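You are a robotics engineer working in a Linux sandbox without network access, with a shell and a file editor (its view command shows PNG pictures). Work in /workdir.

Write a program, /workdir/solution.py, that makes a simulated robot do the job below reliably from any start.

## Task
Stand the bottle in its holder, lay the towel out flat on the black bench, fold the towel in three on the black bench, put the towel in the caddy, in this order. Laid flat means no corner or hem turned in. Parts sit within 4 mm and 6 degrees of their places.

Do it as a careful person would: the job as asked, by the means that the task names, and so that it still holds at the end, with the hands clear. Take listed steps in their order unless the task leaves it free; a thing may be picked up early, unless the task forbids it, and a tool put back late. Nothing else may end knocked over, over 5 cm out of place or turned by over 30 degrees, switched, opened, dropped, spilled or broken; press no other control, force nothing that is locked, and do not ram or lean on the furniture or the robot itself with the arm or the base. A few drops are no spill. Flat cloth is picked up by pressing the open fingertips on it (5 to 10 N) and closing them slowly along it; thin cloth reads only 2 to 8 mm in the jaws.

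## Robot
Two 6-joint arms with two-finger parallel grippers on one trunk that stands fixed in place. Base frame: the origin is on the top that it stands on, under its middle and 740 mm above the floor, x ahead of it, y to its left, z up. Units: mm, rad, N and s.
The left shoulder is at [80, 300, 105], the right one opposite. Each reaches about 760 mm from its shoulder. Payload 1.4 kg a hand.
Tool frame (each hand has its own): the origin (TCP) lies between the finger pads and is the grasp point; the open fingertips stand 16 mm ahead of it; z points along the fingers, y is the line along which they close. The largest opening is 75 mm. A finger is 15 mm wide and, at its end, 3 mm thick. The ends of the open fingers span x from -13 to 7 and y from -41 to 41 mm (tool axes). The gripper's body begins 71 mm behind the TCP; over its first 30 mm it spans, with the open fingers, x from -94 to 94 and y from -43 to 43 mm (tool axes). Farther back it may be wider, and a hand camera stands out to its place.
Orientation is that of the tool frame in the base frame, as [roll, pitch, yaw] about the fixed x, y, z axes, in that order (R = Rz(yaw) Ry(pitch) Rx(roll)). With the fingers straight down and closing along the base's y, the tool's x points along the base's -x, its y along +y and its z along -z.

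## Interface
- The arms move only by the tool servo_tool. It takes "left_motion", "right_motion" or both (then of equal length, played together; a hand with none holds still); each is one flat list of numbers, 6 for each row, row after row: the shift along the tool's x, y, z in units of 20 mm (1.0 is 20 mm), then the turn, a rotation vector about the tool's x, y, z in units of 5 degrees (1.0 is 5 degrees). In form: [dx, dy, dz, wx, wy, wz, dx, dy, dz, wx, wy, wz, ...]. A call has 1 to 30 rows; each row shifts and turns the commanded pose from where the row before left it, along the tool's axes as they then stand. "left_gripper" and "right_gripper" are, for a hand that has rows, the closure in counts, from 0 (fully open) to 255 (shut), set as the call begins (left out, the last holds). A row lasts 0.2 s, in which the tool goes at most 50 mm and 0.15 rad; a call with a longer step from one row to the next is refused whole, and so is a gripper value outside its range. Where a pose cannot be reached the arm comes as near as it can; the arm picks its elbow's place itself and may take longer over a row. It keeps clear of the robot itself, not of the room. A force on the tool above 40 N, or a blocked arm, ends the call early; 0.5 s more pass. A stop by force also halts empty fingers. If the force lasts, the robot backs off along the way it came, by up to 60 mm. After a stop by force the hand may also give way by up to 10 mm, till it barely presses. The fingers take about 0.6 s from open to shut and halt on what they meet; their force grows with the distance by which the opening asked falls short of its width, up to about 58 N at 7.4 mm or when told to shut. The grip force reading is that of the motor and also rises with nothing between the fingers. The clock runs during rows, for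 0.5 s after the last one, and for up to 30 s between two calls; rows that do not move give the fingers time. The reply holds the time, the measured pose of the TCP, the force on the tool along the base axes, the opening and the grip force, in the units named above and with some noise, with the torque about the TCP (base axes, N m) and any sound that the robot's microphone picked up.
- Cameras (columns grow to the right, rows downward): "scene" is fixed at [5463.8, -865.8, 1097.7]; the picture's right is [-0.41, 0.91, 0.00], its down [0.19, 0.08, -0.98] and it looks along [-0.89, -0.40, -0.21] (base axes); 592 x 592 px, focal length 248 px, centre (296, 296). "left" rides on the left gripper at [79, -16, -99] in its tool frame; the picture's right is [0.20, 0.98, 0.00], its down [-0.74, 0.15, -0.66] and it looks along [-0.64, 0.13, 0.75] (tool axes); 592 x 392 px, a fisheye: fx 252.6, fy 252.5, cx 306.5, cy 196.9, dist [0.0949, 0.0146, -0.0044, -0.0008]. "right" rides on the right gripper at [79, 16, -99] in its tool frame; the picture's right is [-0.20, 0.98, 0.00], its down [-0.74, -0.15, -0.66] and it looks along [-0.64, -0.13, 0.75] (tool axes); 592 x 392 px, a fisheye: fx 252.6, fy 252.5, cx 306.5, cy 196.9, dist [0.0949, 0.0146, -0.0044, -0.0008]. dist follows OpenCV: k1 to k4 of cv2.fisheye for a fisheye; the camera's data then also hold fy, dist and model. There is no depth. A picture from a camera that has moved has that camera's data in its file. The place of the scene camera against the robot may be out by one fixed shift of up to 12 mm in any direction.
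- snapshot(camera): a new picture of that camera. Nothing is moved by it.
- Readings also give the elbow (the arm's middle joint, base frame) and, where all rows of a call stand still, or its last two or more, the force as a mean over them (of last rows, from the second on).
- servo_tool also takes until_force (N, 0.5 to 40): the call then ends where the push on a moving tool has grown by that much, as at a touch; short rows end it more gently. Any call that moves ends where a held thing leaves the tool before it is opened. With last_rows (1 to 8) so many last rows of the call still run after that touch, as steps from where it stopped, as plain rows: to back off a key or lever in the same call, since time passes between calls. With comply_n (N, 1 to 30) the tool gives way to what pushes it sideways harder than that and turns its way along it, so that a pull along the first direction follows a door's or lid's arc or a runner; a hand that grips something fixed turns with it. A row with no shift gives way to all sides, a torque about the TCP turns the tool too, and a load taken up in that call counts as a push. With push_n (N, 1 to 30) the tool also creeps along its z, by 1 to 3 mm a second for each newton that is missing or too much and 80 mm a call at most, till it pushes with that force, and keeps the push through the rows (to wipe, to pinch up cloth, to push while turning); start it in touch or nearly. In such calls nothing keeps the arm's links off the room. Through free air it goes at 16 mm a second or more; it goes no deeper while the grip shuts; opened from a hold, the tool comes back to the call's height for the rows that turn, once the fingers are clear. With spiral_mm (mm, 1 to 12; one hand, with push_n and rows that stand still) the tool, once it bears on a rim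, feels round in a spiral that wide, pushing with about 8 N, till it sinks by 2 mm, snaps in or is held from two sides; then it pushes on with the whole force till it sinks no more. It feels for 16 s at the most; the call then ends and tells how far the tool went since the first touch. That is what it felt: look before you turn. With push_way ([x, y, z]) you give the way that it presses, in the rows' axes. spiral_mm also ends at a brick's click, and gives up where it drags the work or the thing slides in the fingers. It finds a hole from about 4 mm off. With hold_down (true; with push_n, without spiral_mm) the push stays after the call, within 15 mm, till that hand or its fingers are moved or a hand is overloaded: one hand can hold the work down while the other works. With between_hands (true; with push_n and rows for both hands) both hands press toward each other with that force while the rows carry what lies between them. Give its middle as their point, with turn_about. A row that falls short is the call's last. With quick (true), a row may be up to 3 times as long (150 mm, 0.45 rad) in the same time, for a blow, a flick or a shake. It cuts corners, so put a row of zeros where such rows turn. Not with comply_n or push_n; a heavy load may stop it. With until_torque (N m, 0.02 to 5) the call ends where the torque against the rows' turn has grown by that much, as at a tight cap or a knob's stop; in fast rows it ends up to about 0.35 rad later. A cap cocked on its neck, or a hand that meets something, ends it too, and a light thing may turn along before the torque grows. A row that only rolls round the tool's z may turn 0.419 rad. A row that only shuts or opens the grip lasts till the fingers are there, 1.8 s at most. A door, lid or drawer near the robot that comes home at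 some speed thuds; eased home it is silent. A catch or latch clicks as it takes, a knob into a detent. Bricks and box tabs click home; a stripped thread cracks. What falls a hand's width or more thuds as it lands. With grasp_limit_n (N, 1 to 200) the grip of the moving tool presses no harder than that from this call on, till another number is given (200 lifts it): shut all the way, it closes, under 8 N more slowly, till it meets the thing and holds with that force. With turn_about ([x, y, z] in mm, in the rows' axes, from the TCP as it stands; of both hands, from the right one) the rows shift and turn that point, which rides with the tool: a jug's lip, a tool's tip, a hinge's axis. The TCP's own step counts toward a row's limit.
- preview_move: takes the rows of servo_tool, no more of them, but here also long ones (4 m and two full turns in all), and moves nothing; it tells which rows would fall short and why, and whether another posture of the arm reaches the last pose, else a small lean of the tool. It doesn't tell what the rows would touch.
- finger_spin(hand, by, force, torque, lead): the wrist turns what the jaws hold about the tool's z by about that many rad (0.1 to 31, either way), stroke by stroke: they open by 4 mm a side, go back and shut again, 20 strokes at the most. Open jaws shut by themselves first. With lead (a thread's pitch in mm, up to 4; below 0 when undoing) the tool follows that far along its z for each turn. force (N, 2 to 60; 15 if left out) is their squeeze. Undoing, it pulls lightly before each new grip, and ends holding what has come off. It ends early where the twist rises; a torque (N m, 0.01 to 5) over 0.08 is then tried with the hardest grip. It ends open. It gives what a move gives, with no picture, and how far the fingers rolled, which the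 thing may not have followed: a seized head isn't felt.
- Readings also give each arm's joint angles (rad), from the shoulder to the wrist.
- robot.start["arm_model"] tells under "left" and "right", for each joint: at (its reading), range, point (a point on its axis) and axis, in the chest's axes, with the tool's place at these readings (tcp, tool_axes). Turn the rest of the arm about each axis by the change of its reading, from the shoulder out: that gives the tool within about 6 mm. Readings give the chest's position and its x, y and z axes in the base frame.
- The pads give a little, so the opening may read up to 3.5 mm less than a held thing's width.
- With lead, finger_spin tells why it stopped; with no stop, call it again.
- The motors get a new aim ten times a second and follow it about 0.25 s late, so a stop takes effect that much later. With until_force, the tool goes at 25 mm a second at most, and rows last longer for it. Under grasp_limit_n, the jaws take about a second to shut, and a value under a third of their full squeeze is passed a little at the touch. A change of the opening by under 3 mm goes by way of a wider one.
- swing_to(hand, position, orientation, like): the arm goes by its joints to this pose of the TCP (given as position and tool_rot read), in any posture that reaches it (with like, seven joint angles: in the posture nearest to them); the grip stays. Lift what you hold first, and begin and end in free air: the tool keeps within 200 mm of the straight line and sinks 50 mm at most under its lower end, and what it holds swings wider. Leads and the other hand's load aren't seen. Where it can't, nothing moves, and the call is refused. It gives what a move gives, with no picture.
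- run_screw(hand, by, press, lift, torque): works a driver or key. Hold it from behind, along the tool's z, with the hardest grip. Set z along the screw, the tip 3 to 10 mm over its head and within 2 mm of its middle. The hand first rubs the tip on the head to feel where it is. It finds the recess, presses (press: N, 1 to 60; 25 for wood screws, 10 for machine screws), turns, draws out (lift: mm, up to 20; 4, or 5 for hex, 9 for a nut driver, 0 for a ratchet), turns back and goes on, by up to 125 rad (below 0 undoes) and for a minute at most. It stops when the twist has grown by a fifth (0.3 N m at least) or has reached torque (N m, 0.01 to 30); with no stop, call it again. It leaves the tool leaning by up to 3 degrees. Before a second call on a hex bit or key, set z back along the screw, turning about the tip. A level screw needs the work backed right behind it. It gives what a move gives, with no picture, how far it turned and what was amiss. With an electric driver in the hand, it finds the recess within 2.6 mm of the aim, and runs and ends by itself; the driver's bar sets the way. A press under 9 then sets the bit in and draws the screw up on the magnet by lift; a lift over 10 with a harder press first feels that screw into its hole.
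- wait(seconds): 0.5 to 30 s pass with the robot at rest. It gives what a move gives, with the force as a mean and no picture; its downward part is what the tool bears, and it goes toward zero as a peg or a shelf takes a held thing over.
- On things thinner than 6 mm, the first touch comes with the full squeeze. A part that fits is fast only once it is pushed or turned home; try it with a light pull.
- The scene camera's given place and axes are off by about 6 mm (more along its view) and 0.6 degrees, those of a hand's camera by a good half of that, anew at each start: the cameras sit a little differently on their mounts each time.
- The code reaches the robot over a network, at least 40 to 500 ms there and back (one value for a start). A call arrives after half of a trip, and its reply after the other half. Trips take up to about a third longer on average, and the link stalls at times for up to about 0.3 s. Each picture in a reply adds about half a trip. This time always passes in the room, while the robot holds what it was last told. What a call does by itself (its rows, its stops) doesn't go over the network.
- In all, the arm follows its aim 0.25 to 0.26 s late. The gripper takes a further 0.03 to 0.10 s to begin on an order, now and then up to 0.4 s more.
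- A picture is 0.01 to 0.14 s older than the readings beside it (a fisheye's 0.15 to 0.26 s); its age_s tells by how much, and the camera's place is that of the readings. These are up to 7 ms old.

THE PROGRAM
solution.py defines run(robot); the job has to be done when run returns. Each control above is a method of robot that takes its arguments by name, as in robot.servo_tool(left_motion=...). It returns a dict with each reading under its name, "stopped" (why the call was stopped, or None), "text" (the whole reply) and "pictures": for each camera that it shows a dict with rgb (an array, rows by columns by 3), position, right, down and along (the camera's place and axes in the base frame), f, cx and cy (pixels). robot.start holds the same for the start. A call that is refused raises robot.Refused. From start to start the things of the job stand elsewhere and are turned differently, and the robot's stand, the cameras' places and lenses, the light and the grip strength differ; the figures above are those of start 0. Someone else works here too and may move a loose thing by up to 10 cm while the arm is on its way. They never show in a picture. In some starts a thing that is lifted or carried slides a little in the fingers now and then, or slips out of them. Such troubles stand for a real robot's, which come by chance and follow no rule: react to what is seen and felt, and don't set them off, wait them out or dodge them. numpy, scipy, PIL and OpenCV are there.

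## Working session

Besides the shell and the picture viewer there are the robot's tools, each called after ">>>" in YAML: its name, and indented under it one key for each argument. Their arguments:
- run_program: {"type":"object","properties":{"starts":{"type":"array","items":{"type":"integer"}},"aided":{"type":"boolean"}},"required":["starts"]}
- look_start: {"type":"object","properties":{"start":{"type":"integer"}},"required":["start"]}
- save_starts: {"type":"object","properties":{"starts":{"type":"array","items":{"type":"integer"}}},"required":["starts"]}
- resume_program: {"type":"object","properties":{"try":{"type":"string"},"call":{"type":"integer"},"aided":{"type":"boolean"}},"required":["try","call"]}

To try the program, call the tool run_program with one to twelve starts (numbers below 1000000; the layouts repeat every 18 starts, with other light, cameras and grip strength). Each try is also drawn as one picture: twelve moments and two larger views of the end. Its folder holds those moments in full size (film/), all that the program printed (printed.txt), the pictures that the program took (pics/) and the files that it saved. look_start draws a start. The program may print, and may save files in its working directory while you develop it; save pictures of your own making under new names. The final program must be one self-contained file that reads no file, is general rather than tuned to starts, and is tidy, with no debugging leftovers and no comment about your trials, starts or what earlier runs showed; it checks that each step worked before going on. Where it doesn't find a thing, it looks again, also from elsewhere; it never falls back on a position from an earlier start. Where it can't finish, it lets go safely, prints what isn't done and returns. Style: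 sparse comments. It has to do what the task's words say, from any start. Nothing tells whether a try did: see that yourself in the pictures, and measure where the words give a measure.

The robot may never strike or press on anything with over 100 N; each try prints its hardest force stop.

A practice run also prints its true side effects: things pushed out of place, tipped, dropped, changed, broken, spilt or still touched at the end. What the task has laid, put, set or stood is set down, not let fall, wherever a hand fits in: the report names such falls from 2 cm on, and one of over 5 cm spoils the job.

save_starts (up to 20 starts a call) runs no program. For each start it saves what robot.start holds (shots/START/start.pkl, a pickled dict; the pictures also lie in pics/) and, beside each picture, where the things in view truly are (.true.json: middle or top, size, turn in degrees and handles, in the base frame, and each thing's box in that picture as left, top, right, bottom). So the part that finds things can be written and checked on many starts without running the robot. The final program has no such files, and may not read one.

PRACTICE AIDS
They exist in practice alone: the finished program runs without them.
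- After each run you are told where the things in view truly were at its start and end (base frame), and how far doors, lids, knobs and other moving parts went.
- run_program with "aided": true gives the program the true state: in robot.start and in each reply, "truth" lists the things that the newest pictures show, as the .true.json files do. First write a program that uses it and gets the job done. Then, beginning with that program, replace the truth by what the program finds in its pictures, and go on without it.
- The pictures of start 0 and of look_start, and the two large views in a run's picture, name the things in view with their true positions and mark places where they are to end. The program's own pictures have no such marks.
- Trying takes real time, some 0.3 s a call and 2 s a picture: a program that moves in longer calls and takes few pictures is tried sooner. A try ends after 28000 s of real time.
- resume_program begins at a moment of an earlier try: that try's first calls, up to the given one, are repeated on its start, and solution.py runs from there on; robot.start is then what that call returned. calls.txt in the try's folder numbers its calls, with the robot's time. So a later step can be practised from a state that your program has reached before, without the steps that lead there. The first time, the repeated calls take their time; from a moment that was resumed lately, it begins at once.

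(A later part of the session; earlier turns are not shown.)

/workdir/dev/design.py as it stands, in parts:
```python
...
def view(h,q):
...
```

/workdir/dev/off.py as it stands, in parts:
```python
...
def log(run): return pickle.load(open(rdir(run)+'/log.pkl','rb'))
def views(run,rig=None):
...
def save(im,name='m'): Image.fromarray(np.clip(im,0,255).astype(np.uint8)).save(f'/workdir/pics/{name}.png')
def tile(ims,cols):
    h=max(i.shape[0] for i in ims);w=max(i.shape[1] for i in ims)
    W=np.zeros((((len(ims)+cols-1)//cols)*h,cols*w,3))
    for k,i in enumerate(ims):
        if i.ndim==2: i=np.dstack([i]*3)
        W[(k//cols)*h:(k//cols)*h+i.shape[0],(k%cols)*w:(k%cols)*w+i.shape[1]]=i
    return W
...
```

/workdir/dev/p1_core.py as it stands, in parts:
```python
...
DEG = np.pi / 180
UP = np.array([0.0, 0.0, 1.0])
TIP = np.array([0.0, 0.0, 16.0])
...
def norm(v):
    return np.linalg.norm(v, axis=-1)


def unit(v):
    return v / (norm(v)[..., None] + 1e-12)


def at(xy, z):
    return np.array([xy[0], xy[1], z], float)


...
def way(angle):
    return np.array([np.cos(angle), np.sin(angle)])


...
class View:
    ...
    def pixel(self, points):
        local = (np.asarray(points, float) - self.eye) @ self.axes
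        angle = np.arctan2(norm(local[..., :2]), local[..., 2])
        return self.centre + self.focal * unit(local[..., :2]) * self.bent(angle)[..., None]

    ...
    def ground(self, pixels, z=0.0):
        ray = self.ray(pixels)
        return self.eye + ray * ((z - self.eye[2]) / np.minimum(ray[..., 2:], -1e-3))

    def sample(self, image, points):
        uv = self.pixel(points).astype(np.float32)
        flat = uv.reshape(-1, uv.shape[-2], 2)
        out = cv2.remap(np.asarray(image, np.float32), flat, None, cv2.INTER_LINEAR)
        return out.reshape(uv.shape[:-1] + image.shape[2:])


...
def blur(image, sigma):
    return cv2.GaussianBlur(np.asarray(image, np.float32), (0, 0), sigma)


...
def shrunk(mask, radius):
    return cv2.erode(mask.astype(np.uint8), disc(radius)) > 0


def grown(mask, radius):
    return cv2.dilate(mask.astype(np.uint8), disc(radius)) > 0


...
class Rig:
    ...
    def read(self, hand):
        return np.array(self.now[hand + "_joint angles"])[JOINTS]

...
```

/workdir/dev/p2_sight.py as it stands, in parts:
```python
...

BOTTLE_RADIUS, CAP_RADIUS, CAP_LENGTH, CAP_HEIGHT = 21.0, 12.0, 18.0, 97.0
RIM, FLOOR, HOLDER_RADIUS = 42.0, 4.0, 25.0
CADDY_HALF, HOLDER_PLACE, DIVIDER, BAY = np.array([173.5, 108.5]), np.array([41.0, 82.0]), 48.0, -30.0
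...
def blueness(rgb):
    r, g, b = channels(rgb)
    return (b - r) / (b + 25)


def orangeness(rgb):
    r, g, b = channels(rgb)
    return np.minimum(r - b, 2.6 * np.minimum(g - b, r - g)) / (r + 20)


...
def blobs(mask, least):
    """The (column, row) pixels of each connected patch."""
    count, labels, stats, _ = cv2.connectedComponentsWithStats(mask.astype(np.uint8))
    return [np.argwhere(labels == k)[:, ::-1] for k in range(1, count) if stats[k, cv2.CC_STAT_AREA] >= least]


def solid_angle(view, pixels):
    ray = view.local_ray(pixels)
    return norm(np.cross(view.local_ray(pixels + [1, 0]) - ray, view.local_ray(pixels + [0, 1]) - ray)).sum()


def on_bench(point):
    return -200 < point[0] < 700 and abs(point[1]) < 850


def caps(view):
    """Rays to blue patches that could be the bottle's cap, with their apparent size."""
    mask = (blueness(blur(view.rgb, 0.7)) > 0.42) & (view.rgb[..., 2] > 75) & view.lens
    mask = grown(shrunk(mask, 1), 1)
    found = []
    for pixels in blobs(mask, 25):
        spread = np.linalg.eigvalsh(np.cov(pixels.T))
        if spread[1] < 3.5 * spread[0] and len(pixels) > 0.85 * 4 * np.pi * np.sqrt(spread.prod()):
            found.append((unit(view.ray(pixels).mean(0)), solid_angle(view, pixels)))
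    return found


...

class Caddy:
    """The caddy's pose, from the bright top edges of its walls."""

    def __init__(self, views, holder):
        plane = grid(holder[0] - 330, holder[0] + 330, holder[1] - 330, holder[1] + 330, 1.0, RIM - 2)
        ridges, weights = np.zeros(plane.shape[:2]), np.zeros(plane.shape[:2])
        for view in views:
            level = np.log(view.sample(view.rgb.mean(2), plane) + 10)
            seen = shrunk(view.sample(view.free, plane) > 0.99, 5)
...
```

View /workdir/pics/m.png

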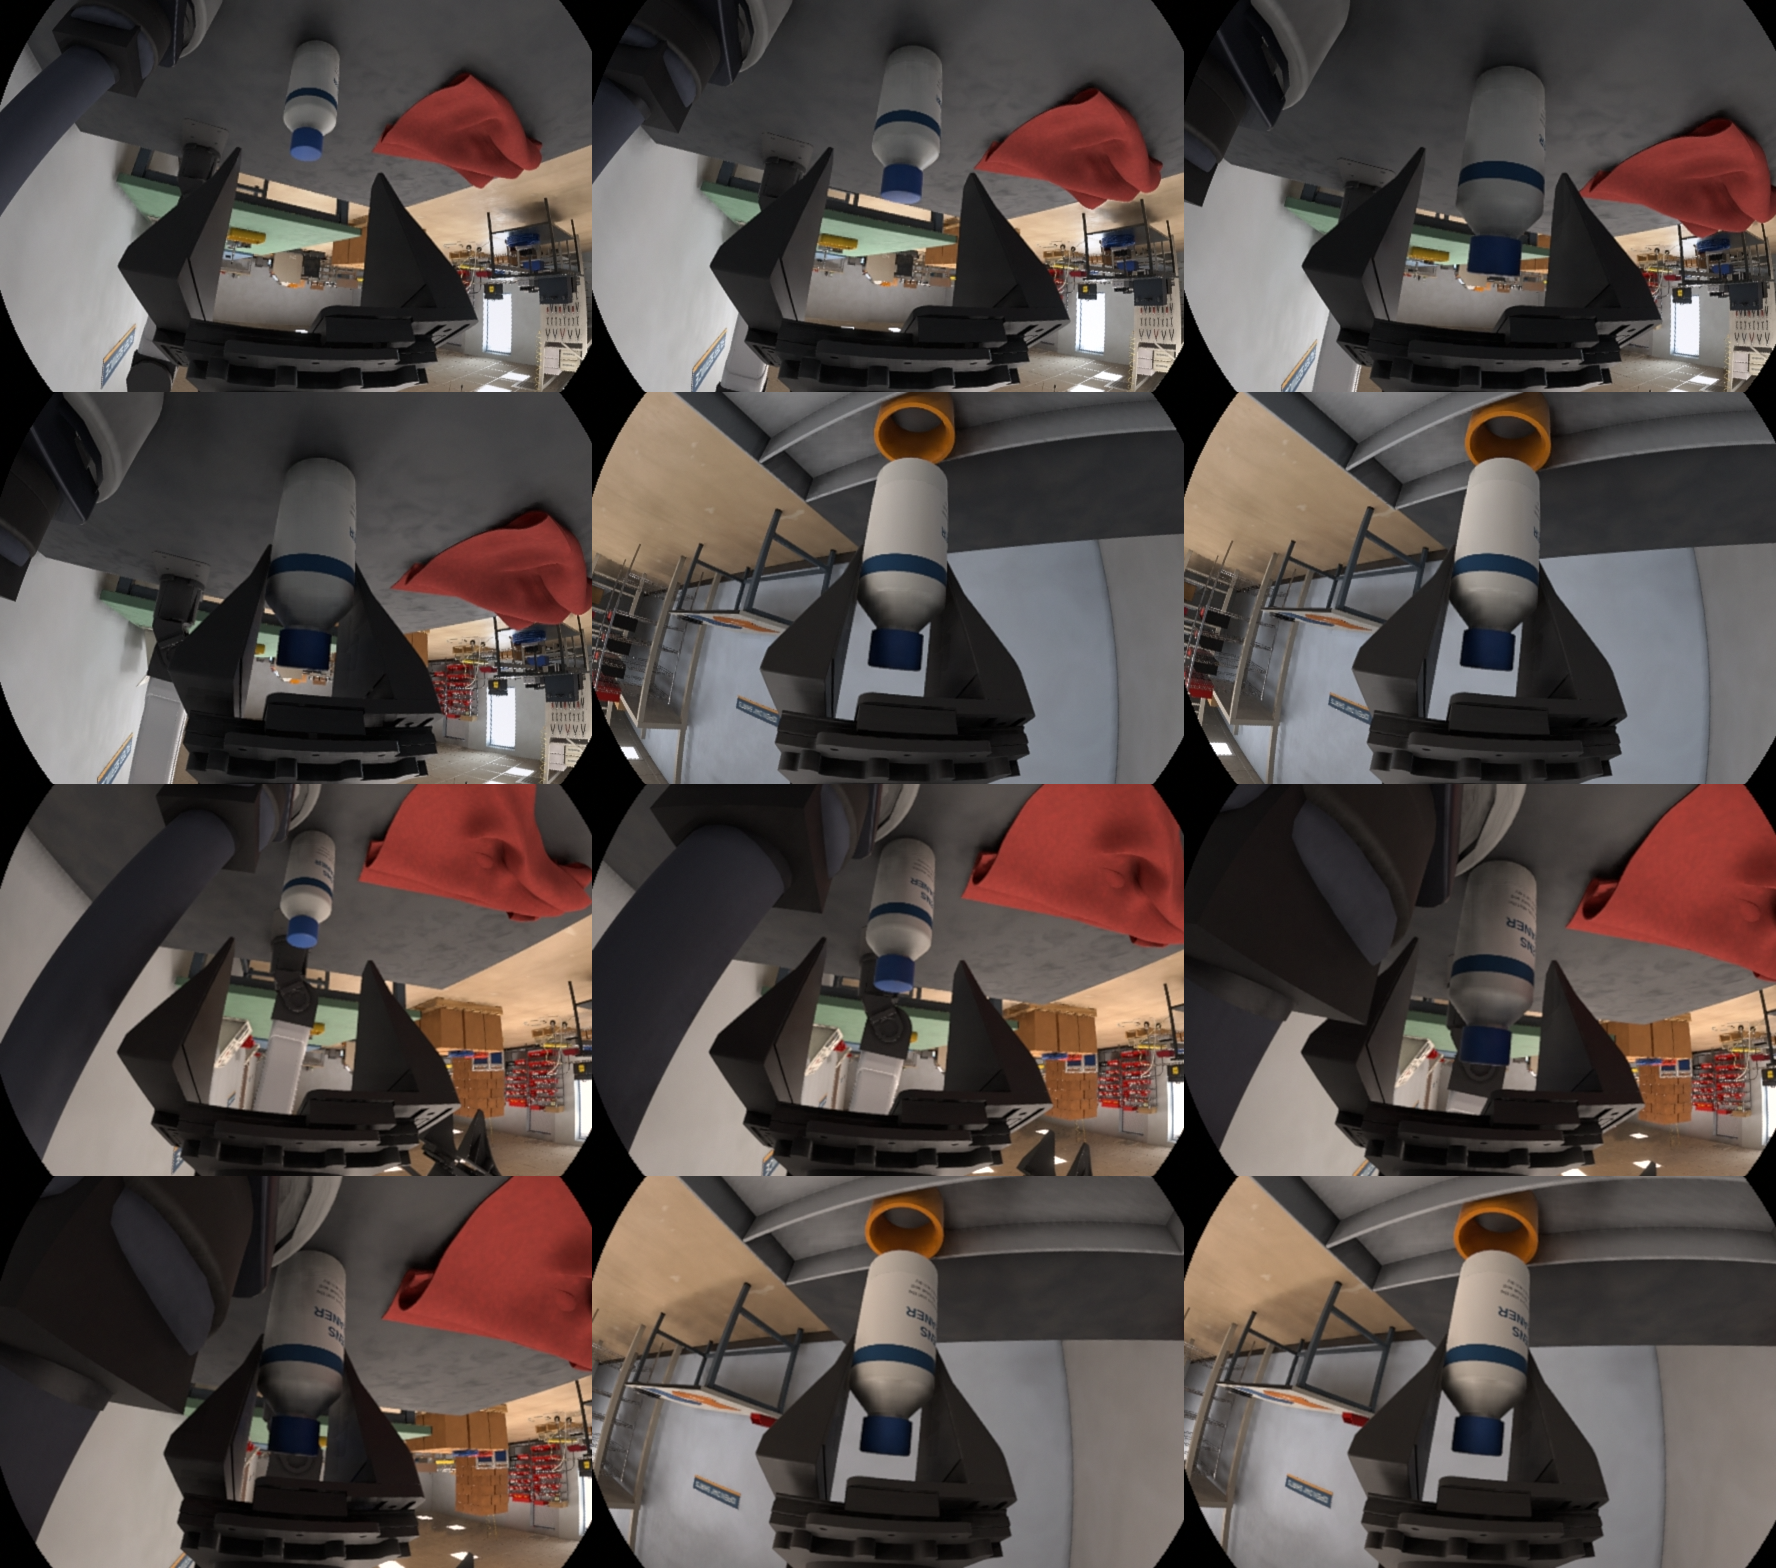

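```bash
cd /workdir/dev; python3 - <<'E'
s=open('p2_sight.py').read()
a=s.index('def caps(view):'); b=s.index('class Caddy:')
new='''def best_fit(score, start, spread, rounds=12, count=300):
    """Random search that narrows down, from coarse to fine edges. Gives the values and their score."""
    rng = np.random.default_rng(0)
    mean, scatter = np.array(start, float), np.diag(np.square(spread) + 1e-9)
    for blunt in np.geomspace(3, 0.8, rounds):
        tries = mean + rng.standard_normal((count, len(mean))) @ np.linalg.cholesky(scatter).T
        top = tries[np.argsort(score(tries, blunt))[-count // 12:]]
        mean, scatter = top.mean(0), 0.7 * np.cov(top.T) + 0.3 * scatter
    return mean, score(mean[None], 1.5)[0]


class Bottle:
    """The bottle's foot and axis, fitted to its edges in one picture."""

    # Edge points as (height, radius, angle from the side facing the camera, the way into the blue).
    RINGS = np.array([(z, r, a * DEG, into) for z, r, into in ((60, 21, 1), (68, 21, -1), (88, 12, 1), (0.5, 20, 0))
                      for a in range(-48, 49, 12)])
    FLANKS = np.array([(z, r, side, into) for side in (-1, 1) for r, into, heights in
                       ((21, 0, range(6, 50, 5)), (12, 1, range(91, 105, 3))) for z in heights])

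    def __init__(self, view, foot, axis, freedom):
        """freedom: rows of (shift of the foot, change of the axis) along which the guess may be out."""
        self.view, self.guess, self.freedom = view, np.r_[foot, axis], np.array(freedom, float)
        smooth = blur(view.rgb, 0.7)
        self.image = np.dstack([np.log(smooth + 8), np.clip(blueness(smooth), 0.1, 0.5) / 0.4])
        values, self.strength = best_fit(self.score, np.zeros(len(freedom)), np.ones(len(freedom)))
        pose = self.guess + values @ self.freedom
        self.foot, self.axis = pose[:3], unit(pose[3:])

    def edges(self, poses, blunt):
        foot, axis = poses[:, None, :3], unit(poses[:, None, 3:])
        side = np.cross(axis, self.view.eye - foot)
        front, graze = np.cross(unit(side), axis), np.arccos(np.minimum(self.FLANKS[:, 1] / norm(side), 1))
        spec = np.vstack([self.RINGS, self.FLANKS])
        angle = np.hstack([np.tile(self.RINGS[:, 2], (len(poses), 1)), self.FLANKS[:, 2] * graze])[..., None]
        out = front * np.cos(angle) + unit(side) * np.sin(angle)
        points = foot + axis * spec[:, :1] + out * spec[:, 1:2]
        ring = (np.arange(len(spec)) < len(self.RINGS))[:, None]
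        inward = np.where(ring, axis * np.where(spec[:, 3:] < 0, -1, 1), -out) * blunt
        return points + inward, points - inward, spec[:, 3] != 0

    def score(self, values, blunt):
        inside, outside, blue = self.edges(self.guess + values @ self.freedom, blunt)
        step = self.view.sample(self.image, inside) - self.view.sample(self.image, outside)
        fits = np.where(blue, step[..., 3], 0.7 * np.tanh(norm(step[..., :3]) * 1.5))
        return fits.mean(1) - 0.002 * np.sum(values ** 2, 1)


def caps(view):
    """Rays to blue patches that could be the bottle's cap, with their distance judged by size."""
    mask = (blueness(blur(view.rgb, 0.7)) > 0.4) & view.lens
    found = []
    for pixels in blobs(grown(shrunk(mask, 1), 1), 25):
        spread = np.linalg.eigvalsh(np.cov(pixels.T))
        if spread[1] < 4 * spread[0] and len(pixels) > 0.85 * 4 * np.pi * np.sqrt(spread.prod()):
            found.append((unit(view.ray(pixels).mean(0)), np.sqrt(560 / solid_angle(view, pixels))))
    return found


def standing_bottle(view, floor=0.0):
    found = []
    for ray, distance in caps(view):
        cap = view.eye + ray * (floor + CAP_HEIGHT - view.eye[2]) / min(ray[2], -0.01)
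        if on_bench(cap) and 0.7 < norm(cap - view.eye) / distance < 1.35:
            found.append(Bottle(view, at(cap, floor), UP, np.eye(6)[:3] * [[5], [5], [1]]))
    return max(found, key=lambda bottle: bottle.strength, default=None)


def consensus(sightings, within):
    """The weighted middle of the largest cluster of (place, weight), or None."""
    if not sightings:
        return None
    places, weights = (np.array(column) for column in zip(*sightings))
    close = norm(places[:, None] - places) < within
    best = close[np.argmax(close.sum(1) + weights / weights.sum())]
    return np.average(places[best], 0, weights[best])


def trust(view, point):
    sight = point - view.eye
    return (sight[2] / (sight @ sight)) ** 2


def holder_in(view):
    """The middle of the holder's rim in one picture, or None."""
    smooth = blur(view.rgb, 0.6)
    orange = np.clip((orangeness(smooth) - 0.15) / 0.45, 0, 1)
    angles = np.arange(0, 360, 8) * DEG
    out = np.stack([np.cos(angles), np.sin(angles), 0 * angles], -1)

    def score(centres, blunt):
        beyond = unit(centres[0, :2] - view.eye[:2]) @ out[:, :2].T
        ways = np.vstack([out[beyond > -0.3], -out[beyond < -0.2]])
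        edge = centres[:, None] + np.vstack([out[beyond > -0.3] * HOLDER_OUTER, out[beyond < -0.2] * HOLDER_INNER])
        step = view.sample(orange, edge - ways * blunt) - view.sample(orange, edge + ways * blunt)
        return step.mean(1) - 0.002 * (centres[:, 2] - RIM) ** 2

    found = [(None, 0.25)]
    for pixels in blobs(grown((orange > 0.7) & view.lens, 1), 40):
        points = view.ground(pixels, RIM)[:, :2]
        ahead = unit(points.mean(0) - view.eye[:2])
        across = np.array([-ahead[1], ahead[0]])
        middle = ahead * (np.max(points @ ahead) - HOLDER_OUTER) + across * np.mean(points @ across)
        if on_bench(middle) and 40 < np.ptp(points @ across) < 75:
            found.append(best_fit(score, at(middle, RIM), [5, 5, 1.5]))
    return max(found, key=lambda fit: fit[1])[0]


'''
s=s[:a]+new+s[b:]
s=s.replace("RIM, FLOOR, HOLDER_RADIUS = 42.0, 4.0, 25.0","RIM, FLOOR, HOLDER_INNER, HOLDER_OUTER = 42.0, 4.0, 23.0, 27.0")
open('p2_sight.py','w').write(s)
E
cat > s1.py <<'E'
from off import *
ims=[]
def draw(v,b,crop=True):
    i,o,_=b.edges(np.r_[b.foot,b.axis][None],0); P=v.pixel(i[0]); im=cv2.resize(v.rgb,None,fx=3,fy=3,interpolation=cv2.INTER_CUBIC)
    im=np.clip(im*1.5,0,255).astype(np.uint8)
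    for p in P: cv2.circle(im,tuple(((p+0.5)*3-0.5).round().astype(int).tolist()),1,(0,255,0),-1)
    c=(P.mean(0)*3).astype(int); return im[:900,max(0,c[0]-190):c[0]+190]
for s in (0,2,7):
    V=views(f'030_start{s}')[10:]
    for k in (0,1):
        t=time.time(); b=standing_bottle(V[k]); print(s,k,b.foot,round(b.strength,2),round(time.time()-t,2))
        if k==1 and s<7: ims.append(draw(V[k],b))
    v=V[3]; tip,R=v.arm.pose(v.q); tcp=tip-R@TIP; foot=R.T@(at(tcp,0)-tip); axis=R.T@UP
    for k in (3,5,6):
        v=V[k]; tip,R=v.arm.pose(v.q); a=R@axis; f=np.cross(R[:,1],a)
        b=Bottle(v,tip+R@foot,a,[np.r_[f*4,0,0,0],np.r_[a*5,0,0,0],np.r_[R[:,1]*2,0,0,0],np.r_[-f*6.5,f*0.1],np.r_[-R[:,1]*1.3,R[:,1]*0.02]])
        T=[t for t in v.truth if 'bottle' in t['name']][0]
        h=holder_in(v)
        print(s,k,'foot',b.foot,'dev',R.T@(b.foot-tip)-foot,'axis',b.axis*57,round(b.strength,2),'truth',T['centre'],T['tilt'],'holder',h, '' if h is None else (b.foot+b.axis*53-h))
        if k==6: ims.append(draw(v,b))
save(tile(ims,5))
E
python3 s1.py
```

```text
0 0 [144.4 -21.8   3.4] 0.5 0.15
0 1 [145.  -21.6   3.4] 0.52 0.09
0 3 foot [142.8 -23.    3.4] dev [ 0.   0.8 -3.9] axis [-1.2  1.3 57. ] 0.54 truth [142.0, -24.0, 53.0] 0 holder None 
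0 5 foot [364.2 705.3  80. ] dev [ 0.4  0.3 -4.4] axis [-0.6 -1.2 57. ] 0.64 truth [354.0, 712.0, 133.0] 0 holder [364.  702.7  41.6] [-0.4  1.5 91.3]
0 6 foot [366.8 705.9  65. ] dev [ 0.5  0.5 -4. ] axis [-0.8 -1.4 57. ] 0.64 truth [356.0, 713.0, 119.0] 1 holder [364.1 701.3  41. ] [ 2.   3.2 76.9]
2 0 [420.4  59.7   3. ] 0.59 0.08Traceback (most recent call last):
  File "/workdir/dev/s1.py", line 11, in <module>
    t=time.time(); b=standing_bottle(V[k]); print(s,k,b.foot,round(b.strength,2),round(time.time()-t,2))
                                                      ^^^^^^
AttributeError: 'NoneType' object has no attribute 'foot'
```

View /workdir/pics/m.png

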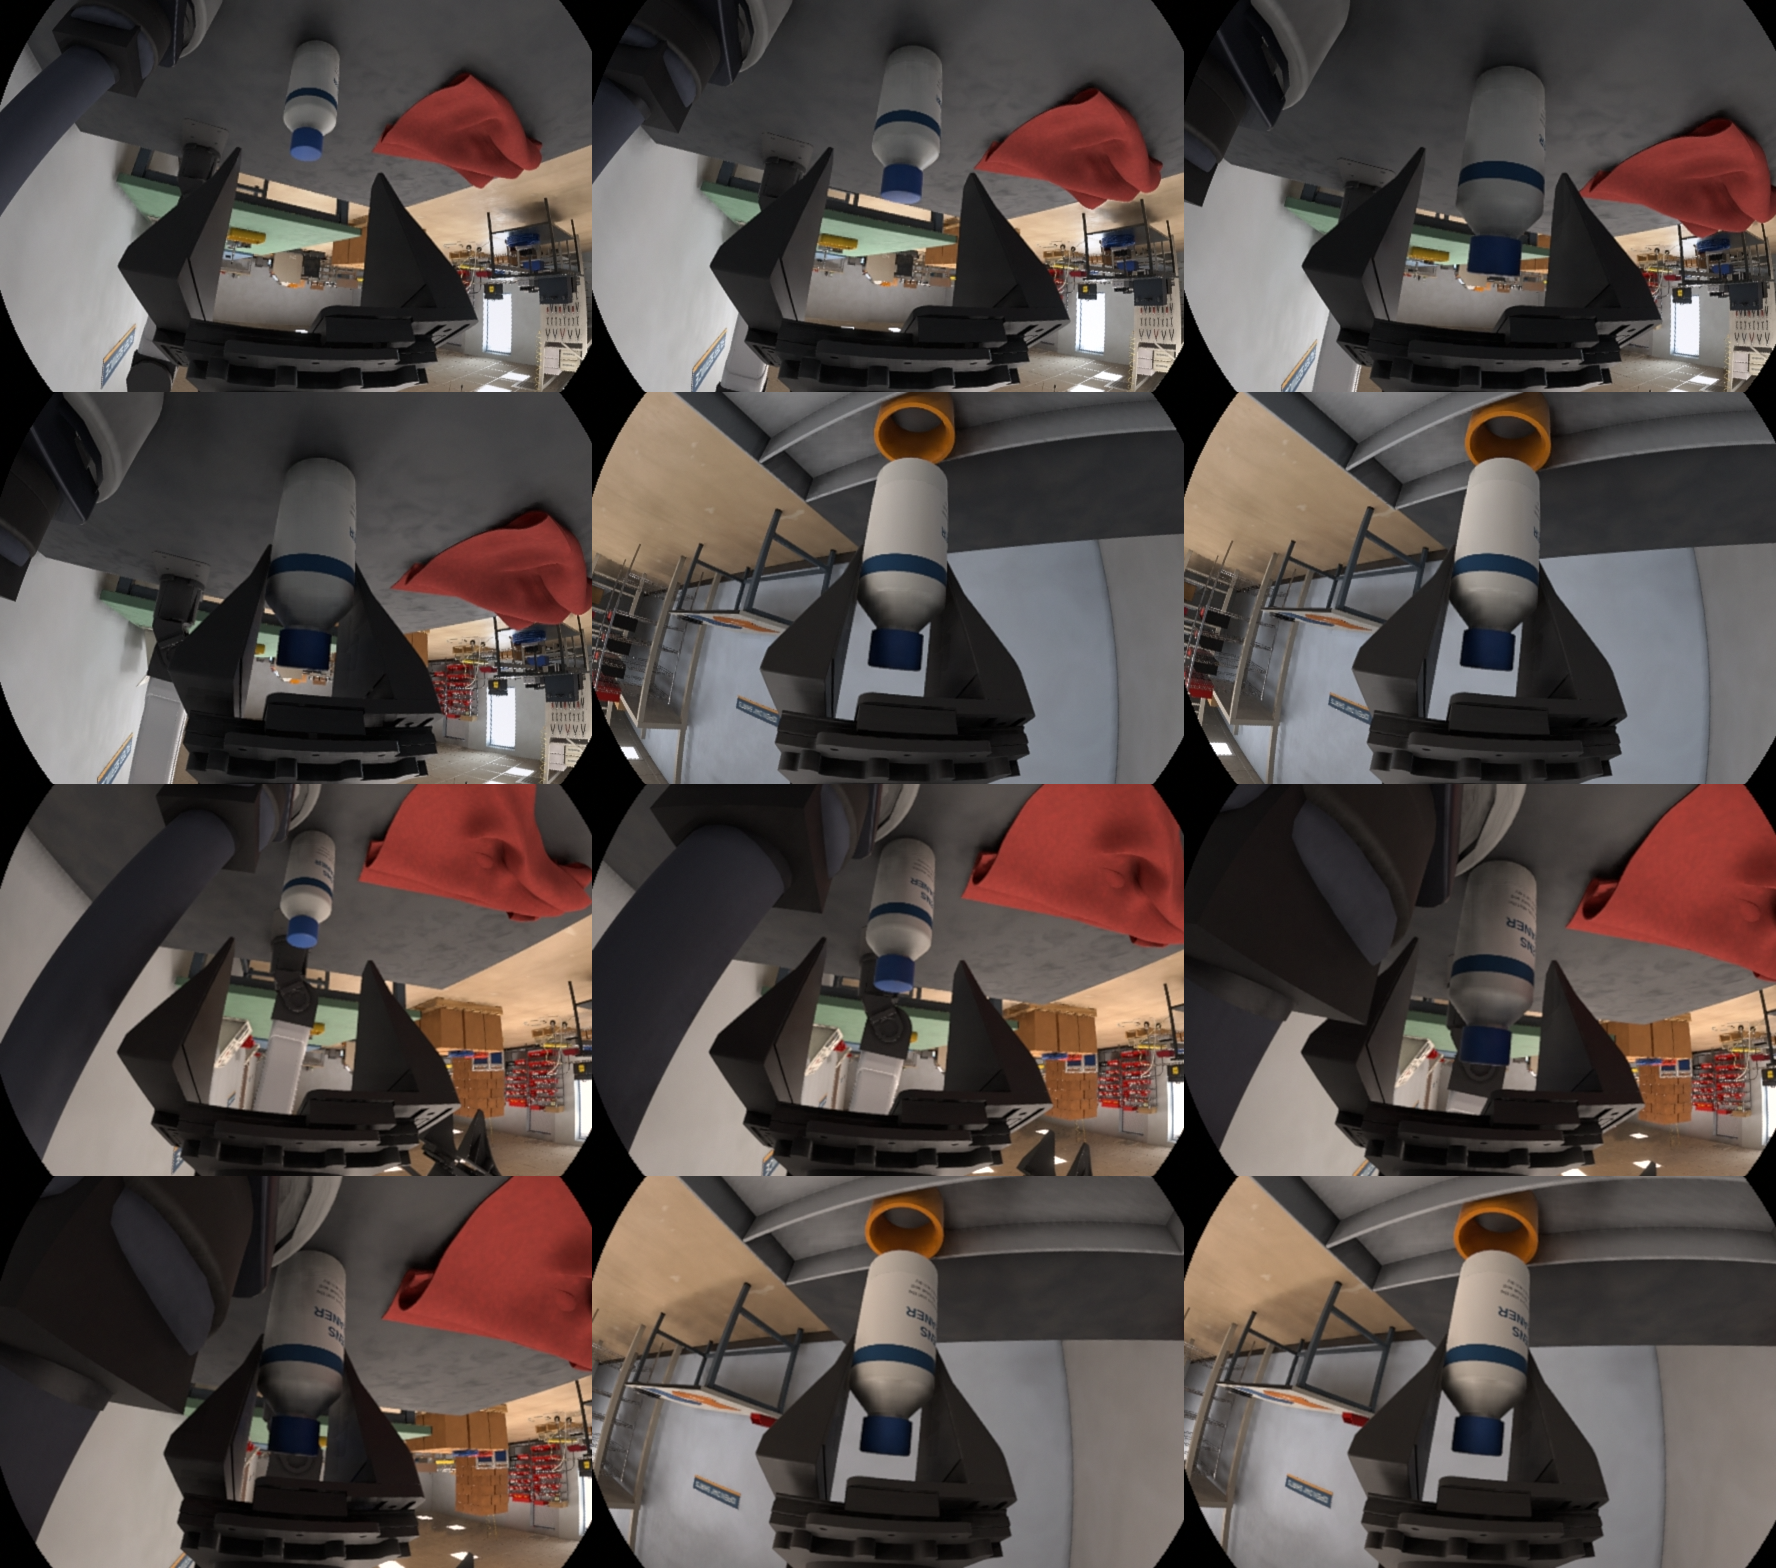

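```bash
cd /workdir/dev; cat > s1.py <<'E'
from off import *
from scipy.optimize import minimize
Vs=[]
for s in (0,1,2,4,7):
    V=views(f'030_start{s}')[10:]
    for k in (0,1,2,3):
        v=V[k]; print(s,k,[(np.round(v.eye+r*d),round(d)) for r,d in caps(v)][:4]) if k==1 else 0
    tip,R=V[3].arm.pose(V[3].q); Vs.append((V[:3],at(tip-R@TIP,0)))
def setp(p):
    Bottle.RINGS = np.array([(z, r, a * DEG, into) for z, r, into in ((p[0], 21, 1), (p[1], 21, -1), (p[2], p[3], 1), (0.5, p[4], 0)) for a in range(-48, 49, 12)])
    Bottle.FLANKS = np.array([(z, r, side, into) for side in (-1, 1) for r, into, heights in ((21, 0, range(6, 50, 5)), (p[3], 1, range(93, 105, 3))) for z in heights])
p=np.array([63,71,91,12,20.])
for it in range(3):
    setp(p); B=[Bottle(v,f,UP,np.eye(6)[:3]*[[4],[4],[1.0]]) for V,f in Vs for v in V]
    for b in B: b.guess=np.r_[b.foot,b.axis]
    for j in range(5):
        sc=[]
        ds=np.arange(-3,3.1,0.25)
        for d in ds:
            q=p.copy(); q[j]+=d; setp(q); sc.append(np.mean([b.score(np.zeros((1,3)),0.6)[0] for b in B]))
        p[j]+=ds[np.argmax(sc)]
    print(p.round(2).tolist(),max(sc),np.array([b.foot[2] for b in B]))
print(np.array([b.foot for b in B]).reshape(5,-1))
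E
python3 s1.py
```

```text
0 1 [(array([166., -70.,  73.]), 204), (array([1195., -247.,   67.]), 1160)]
1 1 [(array([  86., -185.,   71.]), 210)]
2 1 [(array([457.,  92.,  71.]), 208)]
4 1 [(array([ 246., -246.,   74.]), 211), (array([1203., -359.,   72.]), 1084)]
7 1 [(array([  59., -198.,   52.]), 278)]
[62.5, 69.5, 91.5, 11.25, 19.5] 0.35542611678441366 [ 0.6 -0.  -2.   0.2 -0.5 -0.5 -0.5 -0.5 -2.9  0.9 -0.9 -2.1  2.6  2.   1.5]
[62.25, 68.75, 91.75, 11.25, 19.0] 0.4431912700335185 [-0.2 -0.7 -1.  -0.7 -1.5 -1.7 -1.4 -3.2 -4.3 -0.1 -1.4 -1.1  2.   1.3  0.8]
[62.0, 68.75, 91.75, 11.25, 18.75] 0.44545991023381554 [-0.2 -0.7 -0.6 -0.8 -1.3 -1.3 -1.3 -3.  -3.9  0.  -1.3 -0.9  1.9  1.5  1.2]
[[ 144.7  -22.6   -0.2  145.8  -23.4   -0.7  146.1  -24.1   -0.6]
 [  77.1 -132.6   -0.8   77.6 -133.    -1.3   77.8 -133.    -1.3]
 [ 421.3   60.5   -1.3  419.8   60.7   -3.   419.7   60.5   -3.9]
 [ 224.2 -203.8    0.   224.6 -202.5   -1.3  225.5 -203.2   -0.9]
 [  54.   -83.7    1.9   53.8  -83.3    1.5   53.4  -83.     1.2]]
```

```bash
cd /workdir/dev; python3 - <<'E'
s=open('p2_sight.py').read()
s=s.replace("BOTTLE_RADIUS, CAP_RADIUS, CAP_LENGTH, CAP_HEIGHT = 21.0, 12.0, 18.0, 97.0","BOTTLE_RADIUS, CAP_HEIGHT = 21.0, 99.0")
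s=s.replace("((60, 21, 1), (68, 21, -1), (88, 12, 1), (0.5, 20, 0))","((62.5, 21, 1), (69.3, 21, -1), (92, 11.3, 1), (0.7, 19, 0))")
s=s.replace("(12, 1, range(91, 105, 3))","(11.3, 1, range(94, 105, 2))")
s=s.replace("np.sqrt(560 /","np.sqrt(420 /")
s=s.replace('''        cap = view.eye + ray * (floor + CAP_HEIGHT - view.eye[2]) / min(ray[2], -0.01)
        if on_bench(cap) and 0.7 < norm(cap - view.eye) / distance < 1.35:
            found.append(Bottle(view, at(cap, floor), UP, np.eye(6)[:3] * [[5], [5], [1]]))
''','''        cap = cap_at(view, ray, distance, floor + CAP_HEIGHT)
        if cap is not None:
            found.append(Bottle(view, at(cap, floor), UP, np.eye(6)[:3] * [[5], [5], [1]]))
''')
s=s.replace('''def standing_bottle(''','''def cap_at(view, ray, distance, height):
    """The point of the ray that suits both the cap's size and its height, or None."""
    gains = np.array([ray[2] / 4, 8 / distance])
    aims = np.array([(height - view.eye[2]) / 4, 8])
    reach = gains @ aims / (gains @ gains)
    cap = view.eye + ray * reach
    return cap if on_bench(cap) and norm(gains * reach - aims) < 3 else None


def standing_bottle(''')
open('p2_sight.py','w').write(s)
E
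cat > s1.py <<'E'
from off import *
import off
ims=[]
def draw(v,b,h):
    i,o,_=b.edges(np.r_[b.foot,b.axis][None],0); P=v.pixel(i[0]); im=cv2.resize(v.rgb,None,fx=2.5,fy=2.5,interpolation=cv2.INTER_CUBIC)
    im=np.clip(im*1.3,0,255).astype(np.uint8)
    if h is not None: P=np.vstack([P]+[v.pixel([h+at(way(a)*r,0) for a in np.arange(0,6.28,0.2)]) for r in (HOLDER_INNER,HOLDER_OUTER)])
    for p in P: cv2.circle(im,tuple(((p+0.5)*2.5-0.5).round().astype(int).tolist()),1,(0,255,0),-1)
    c=(P.mean(0)*2.5).astype(int); return im[:720,max(0,c[0]-150):c[0]+150]
for s in (0,1,2,4,7):
    V=views(f'030_start{s}')
    print(s,[(lambda b: None if b is None else (b.foot[:2].round().astype(int).tolist(),round(float(b.strength),2)))(standing_bottle(v)) for v in V[:13]])
    print('   ',[h.round().tolist() for h in map(holder_in,V[:13]) if h is not None])
    V=V[10:]
    v=V[3]; tip,R=v.arm.pose(v.q); tcp=tip-R@TIP; foot=R.T@(at(tcp,0)-tip); axis=R.T@UP
    for k in (5,6):
        v=V[k]; tip,R=v.arm.pose(v.q); a=R@axis; f=np.cross(R[:,1],a)
        b=Bottle(v,tip+R@foot,a,[np.r_[f*4,0,0,0],np.r_[a*5,0,0,0],np.r_[R[:,1]*2,0,0,0],np.r_[-f*6.5,f*0.1],np.r_[-R[:,1]*1.3,R[:,1]*0.02]])
        T=[t for t in v.truth if 'bottle' in t['name']][0]; C=[t for t in v.truth if 'caddy' in t['name'] and 'centre' in t][0]['centre']
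        h=holder_in(v)
        print('    dev',R.T@(b.foot-tip)-foot,'axis',b.axis*57,round(b.strength,2),'tilt',T['tilt'],'holder',h,'true holder-caddy', '' if h is None else np.array(T['centre'])-(b.foot+b.axis*53-h)-at(C,0))
        if k==6: ims.append(draw(v,b,h))
save(tile(ims,5))
E
python3 s1.py
```

```text
0 [([143, -26], 0.37), None, ([143, -22], 0.48), ([143, -26], 0.3), None, None, ([146, -24], 0.35), ([143, -28], 0.44), None, ([144, -26], 0.34), ([145, -22], 0.67), ([146, -23], 0.68), ([146, -24], 0.63)]
    [[366.0, 708.0, 42.0]]
    dev [1.1 0.9 0.5] axis [ 0.1  0.4 57. ] 0.74 tilt 0 holder [364.  702.7  41.6] true holder-caddy [38.1 77.3 46.3]
    dev [1.4 0.8 0.5] axis [-0.2  0.1 57. ] 0.75 tilt 1 holder [364.1 701.3  41. ] true holder-caddy [37.9 77.  46.4]
1 [([76, -136], 0.36), None, ([79, -133], 0.41), ([79, -137], 0.61), None, None, ([76, -135], 0.39), ([77, -137], 0.51), None, ([77, -136], 0.37), ([77, -132], 0.63), ([78, -133], 0.67), ([78, -133], 0.65)]
    [[294.0, 615.0, 42.0]]
    dev [ 5.   0.3 -0.6] axis [ 1.6  2.1 56.9] 0.74 tilt 2 holder [290.  609.5  42.8] true holder-caddy [38.5 77.3 46.6]
    dev [ 5.   0.3 -0.6] axis [ 0.3  0.8 57. ] 0.74 tilt 0 holder [289.4 609.1  42.8] true holder-caddy [38.5 77.1 46.8]
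2 [([424, 59], 0.32), None, ([422, 63], 0.42), ([423, 62], 0.53), ([424, 62], 0.5), ([423, 57], 0.53), ([424, 62], 0.44), ([423, 58], 0.45), None, ([425, 60], 0.36), ([421, 60], 0.73), ([419, 60], 0.75), ([420, 60], 0.72)]
    [[78.0, -718.0, 43.0]]
    dev [6.5 0.3 0.9] axis [ 0.3 -2.3 57. ] 0.78 tilt 2 holder [  80.3 -710.9   42.6] true holder-caddy [-40.5 -77.6  45.8]
    dev [6.4 0.4 1.1] axis [ 0.  -0.7 57. ] 0.76 tilt 0 holder [  81.  -710.5   42.4] true holder-caddy [-39.9 -76.9  45.2]
4 [None, ([223, -209], 0.36), ([223, -206], 0.39), ([224, -208], 0.39), None, None, ([222, -206], 0.42), None, None, ([223, -207], 0.3), ([224, -203], 0.66), ([225, -202], 0.72), ([226, -203], 0.72)]
    [[360.0, 663.0, 42.0]]
    dev [8.3 1.7 6.6] axis [ 0.3  0.3 57. ] 0.83 tilt 0 holder None true holder-caddy 
    dev [8.3 1.6 6.6] axis [-1.  -1.5 57. ] 0.83 tilt 2 holder None true holder-caddy 
7 [([52, -84], 0.35), None, ([53, -84], 0.39), None, None, None, ([52, -85], 0.33), ([52, -87], 0.56), None, ([54, -86], 0.39), ([54, -84], 0.55), ([54, -83], 0.58), None]
    [[250.0, 664.0, 42.0]]
    dev [ 0.1 -0.8 -1.7] axis [-0.3  0.7 57. ] 0.69 tilt 1 holder [251.2 656.2  44.9] true holder-caddy [38.5 77.1 46.6]
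    dev [ 0.1 -0.8 -1.7] axis [-0.5  0.1 57. ] 0.7 tilt 1 holder [252.5 655.7  44.8] true holder-caddy [38.2 77.8 45.7]
```

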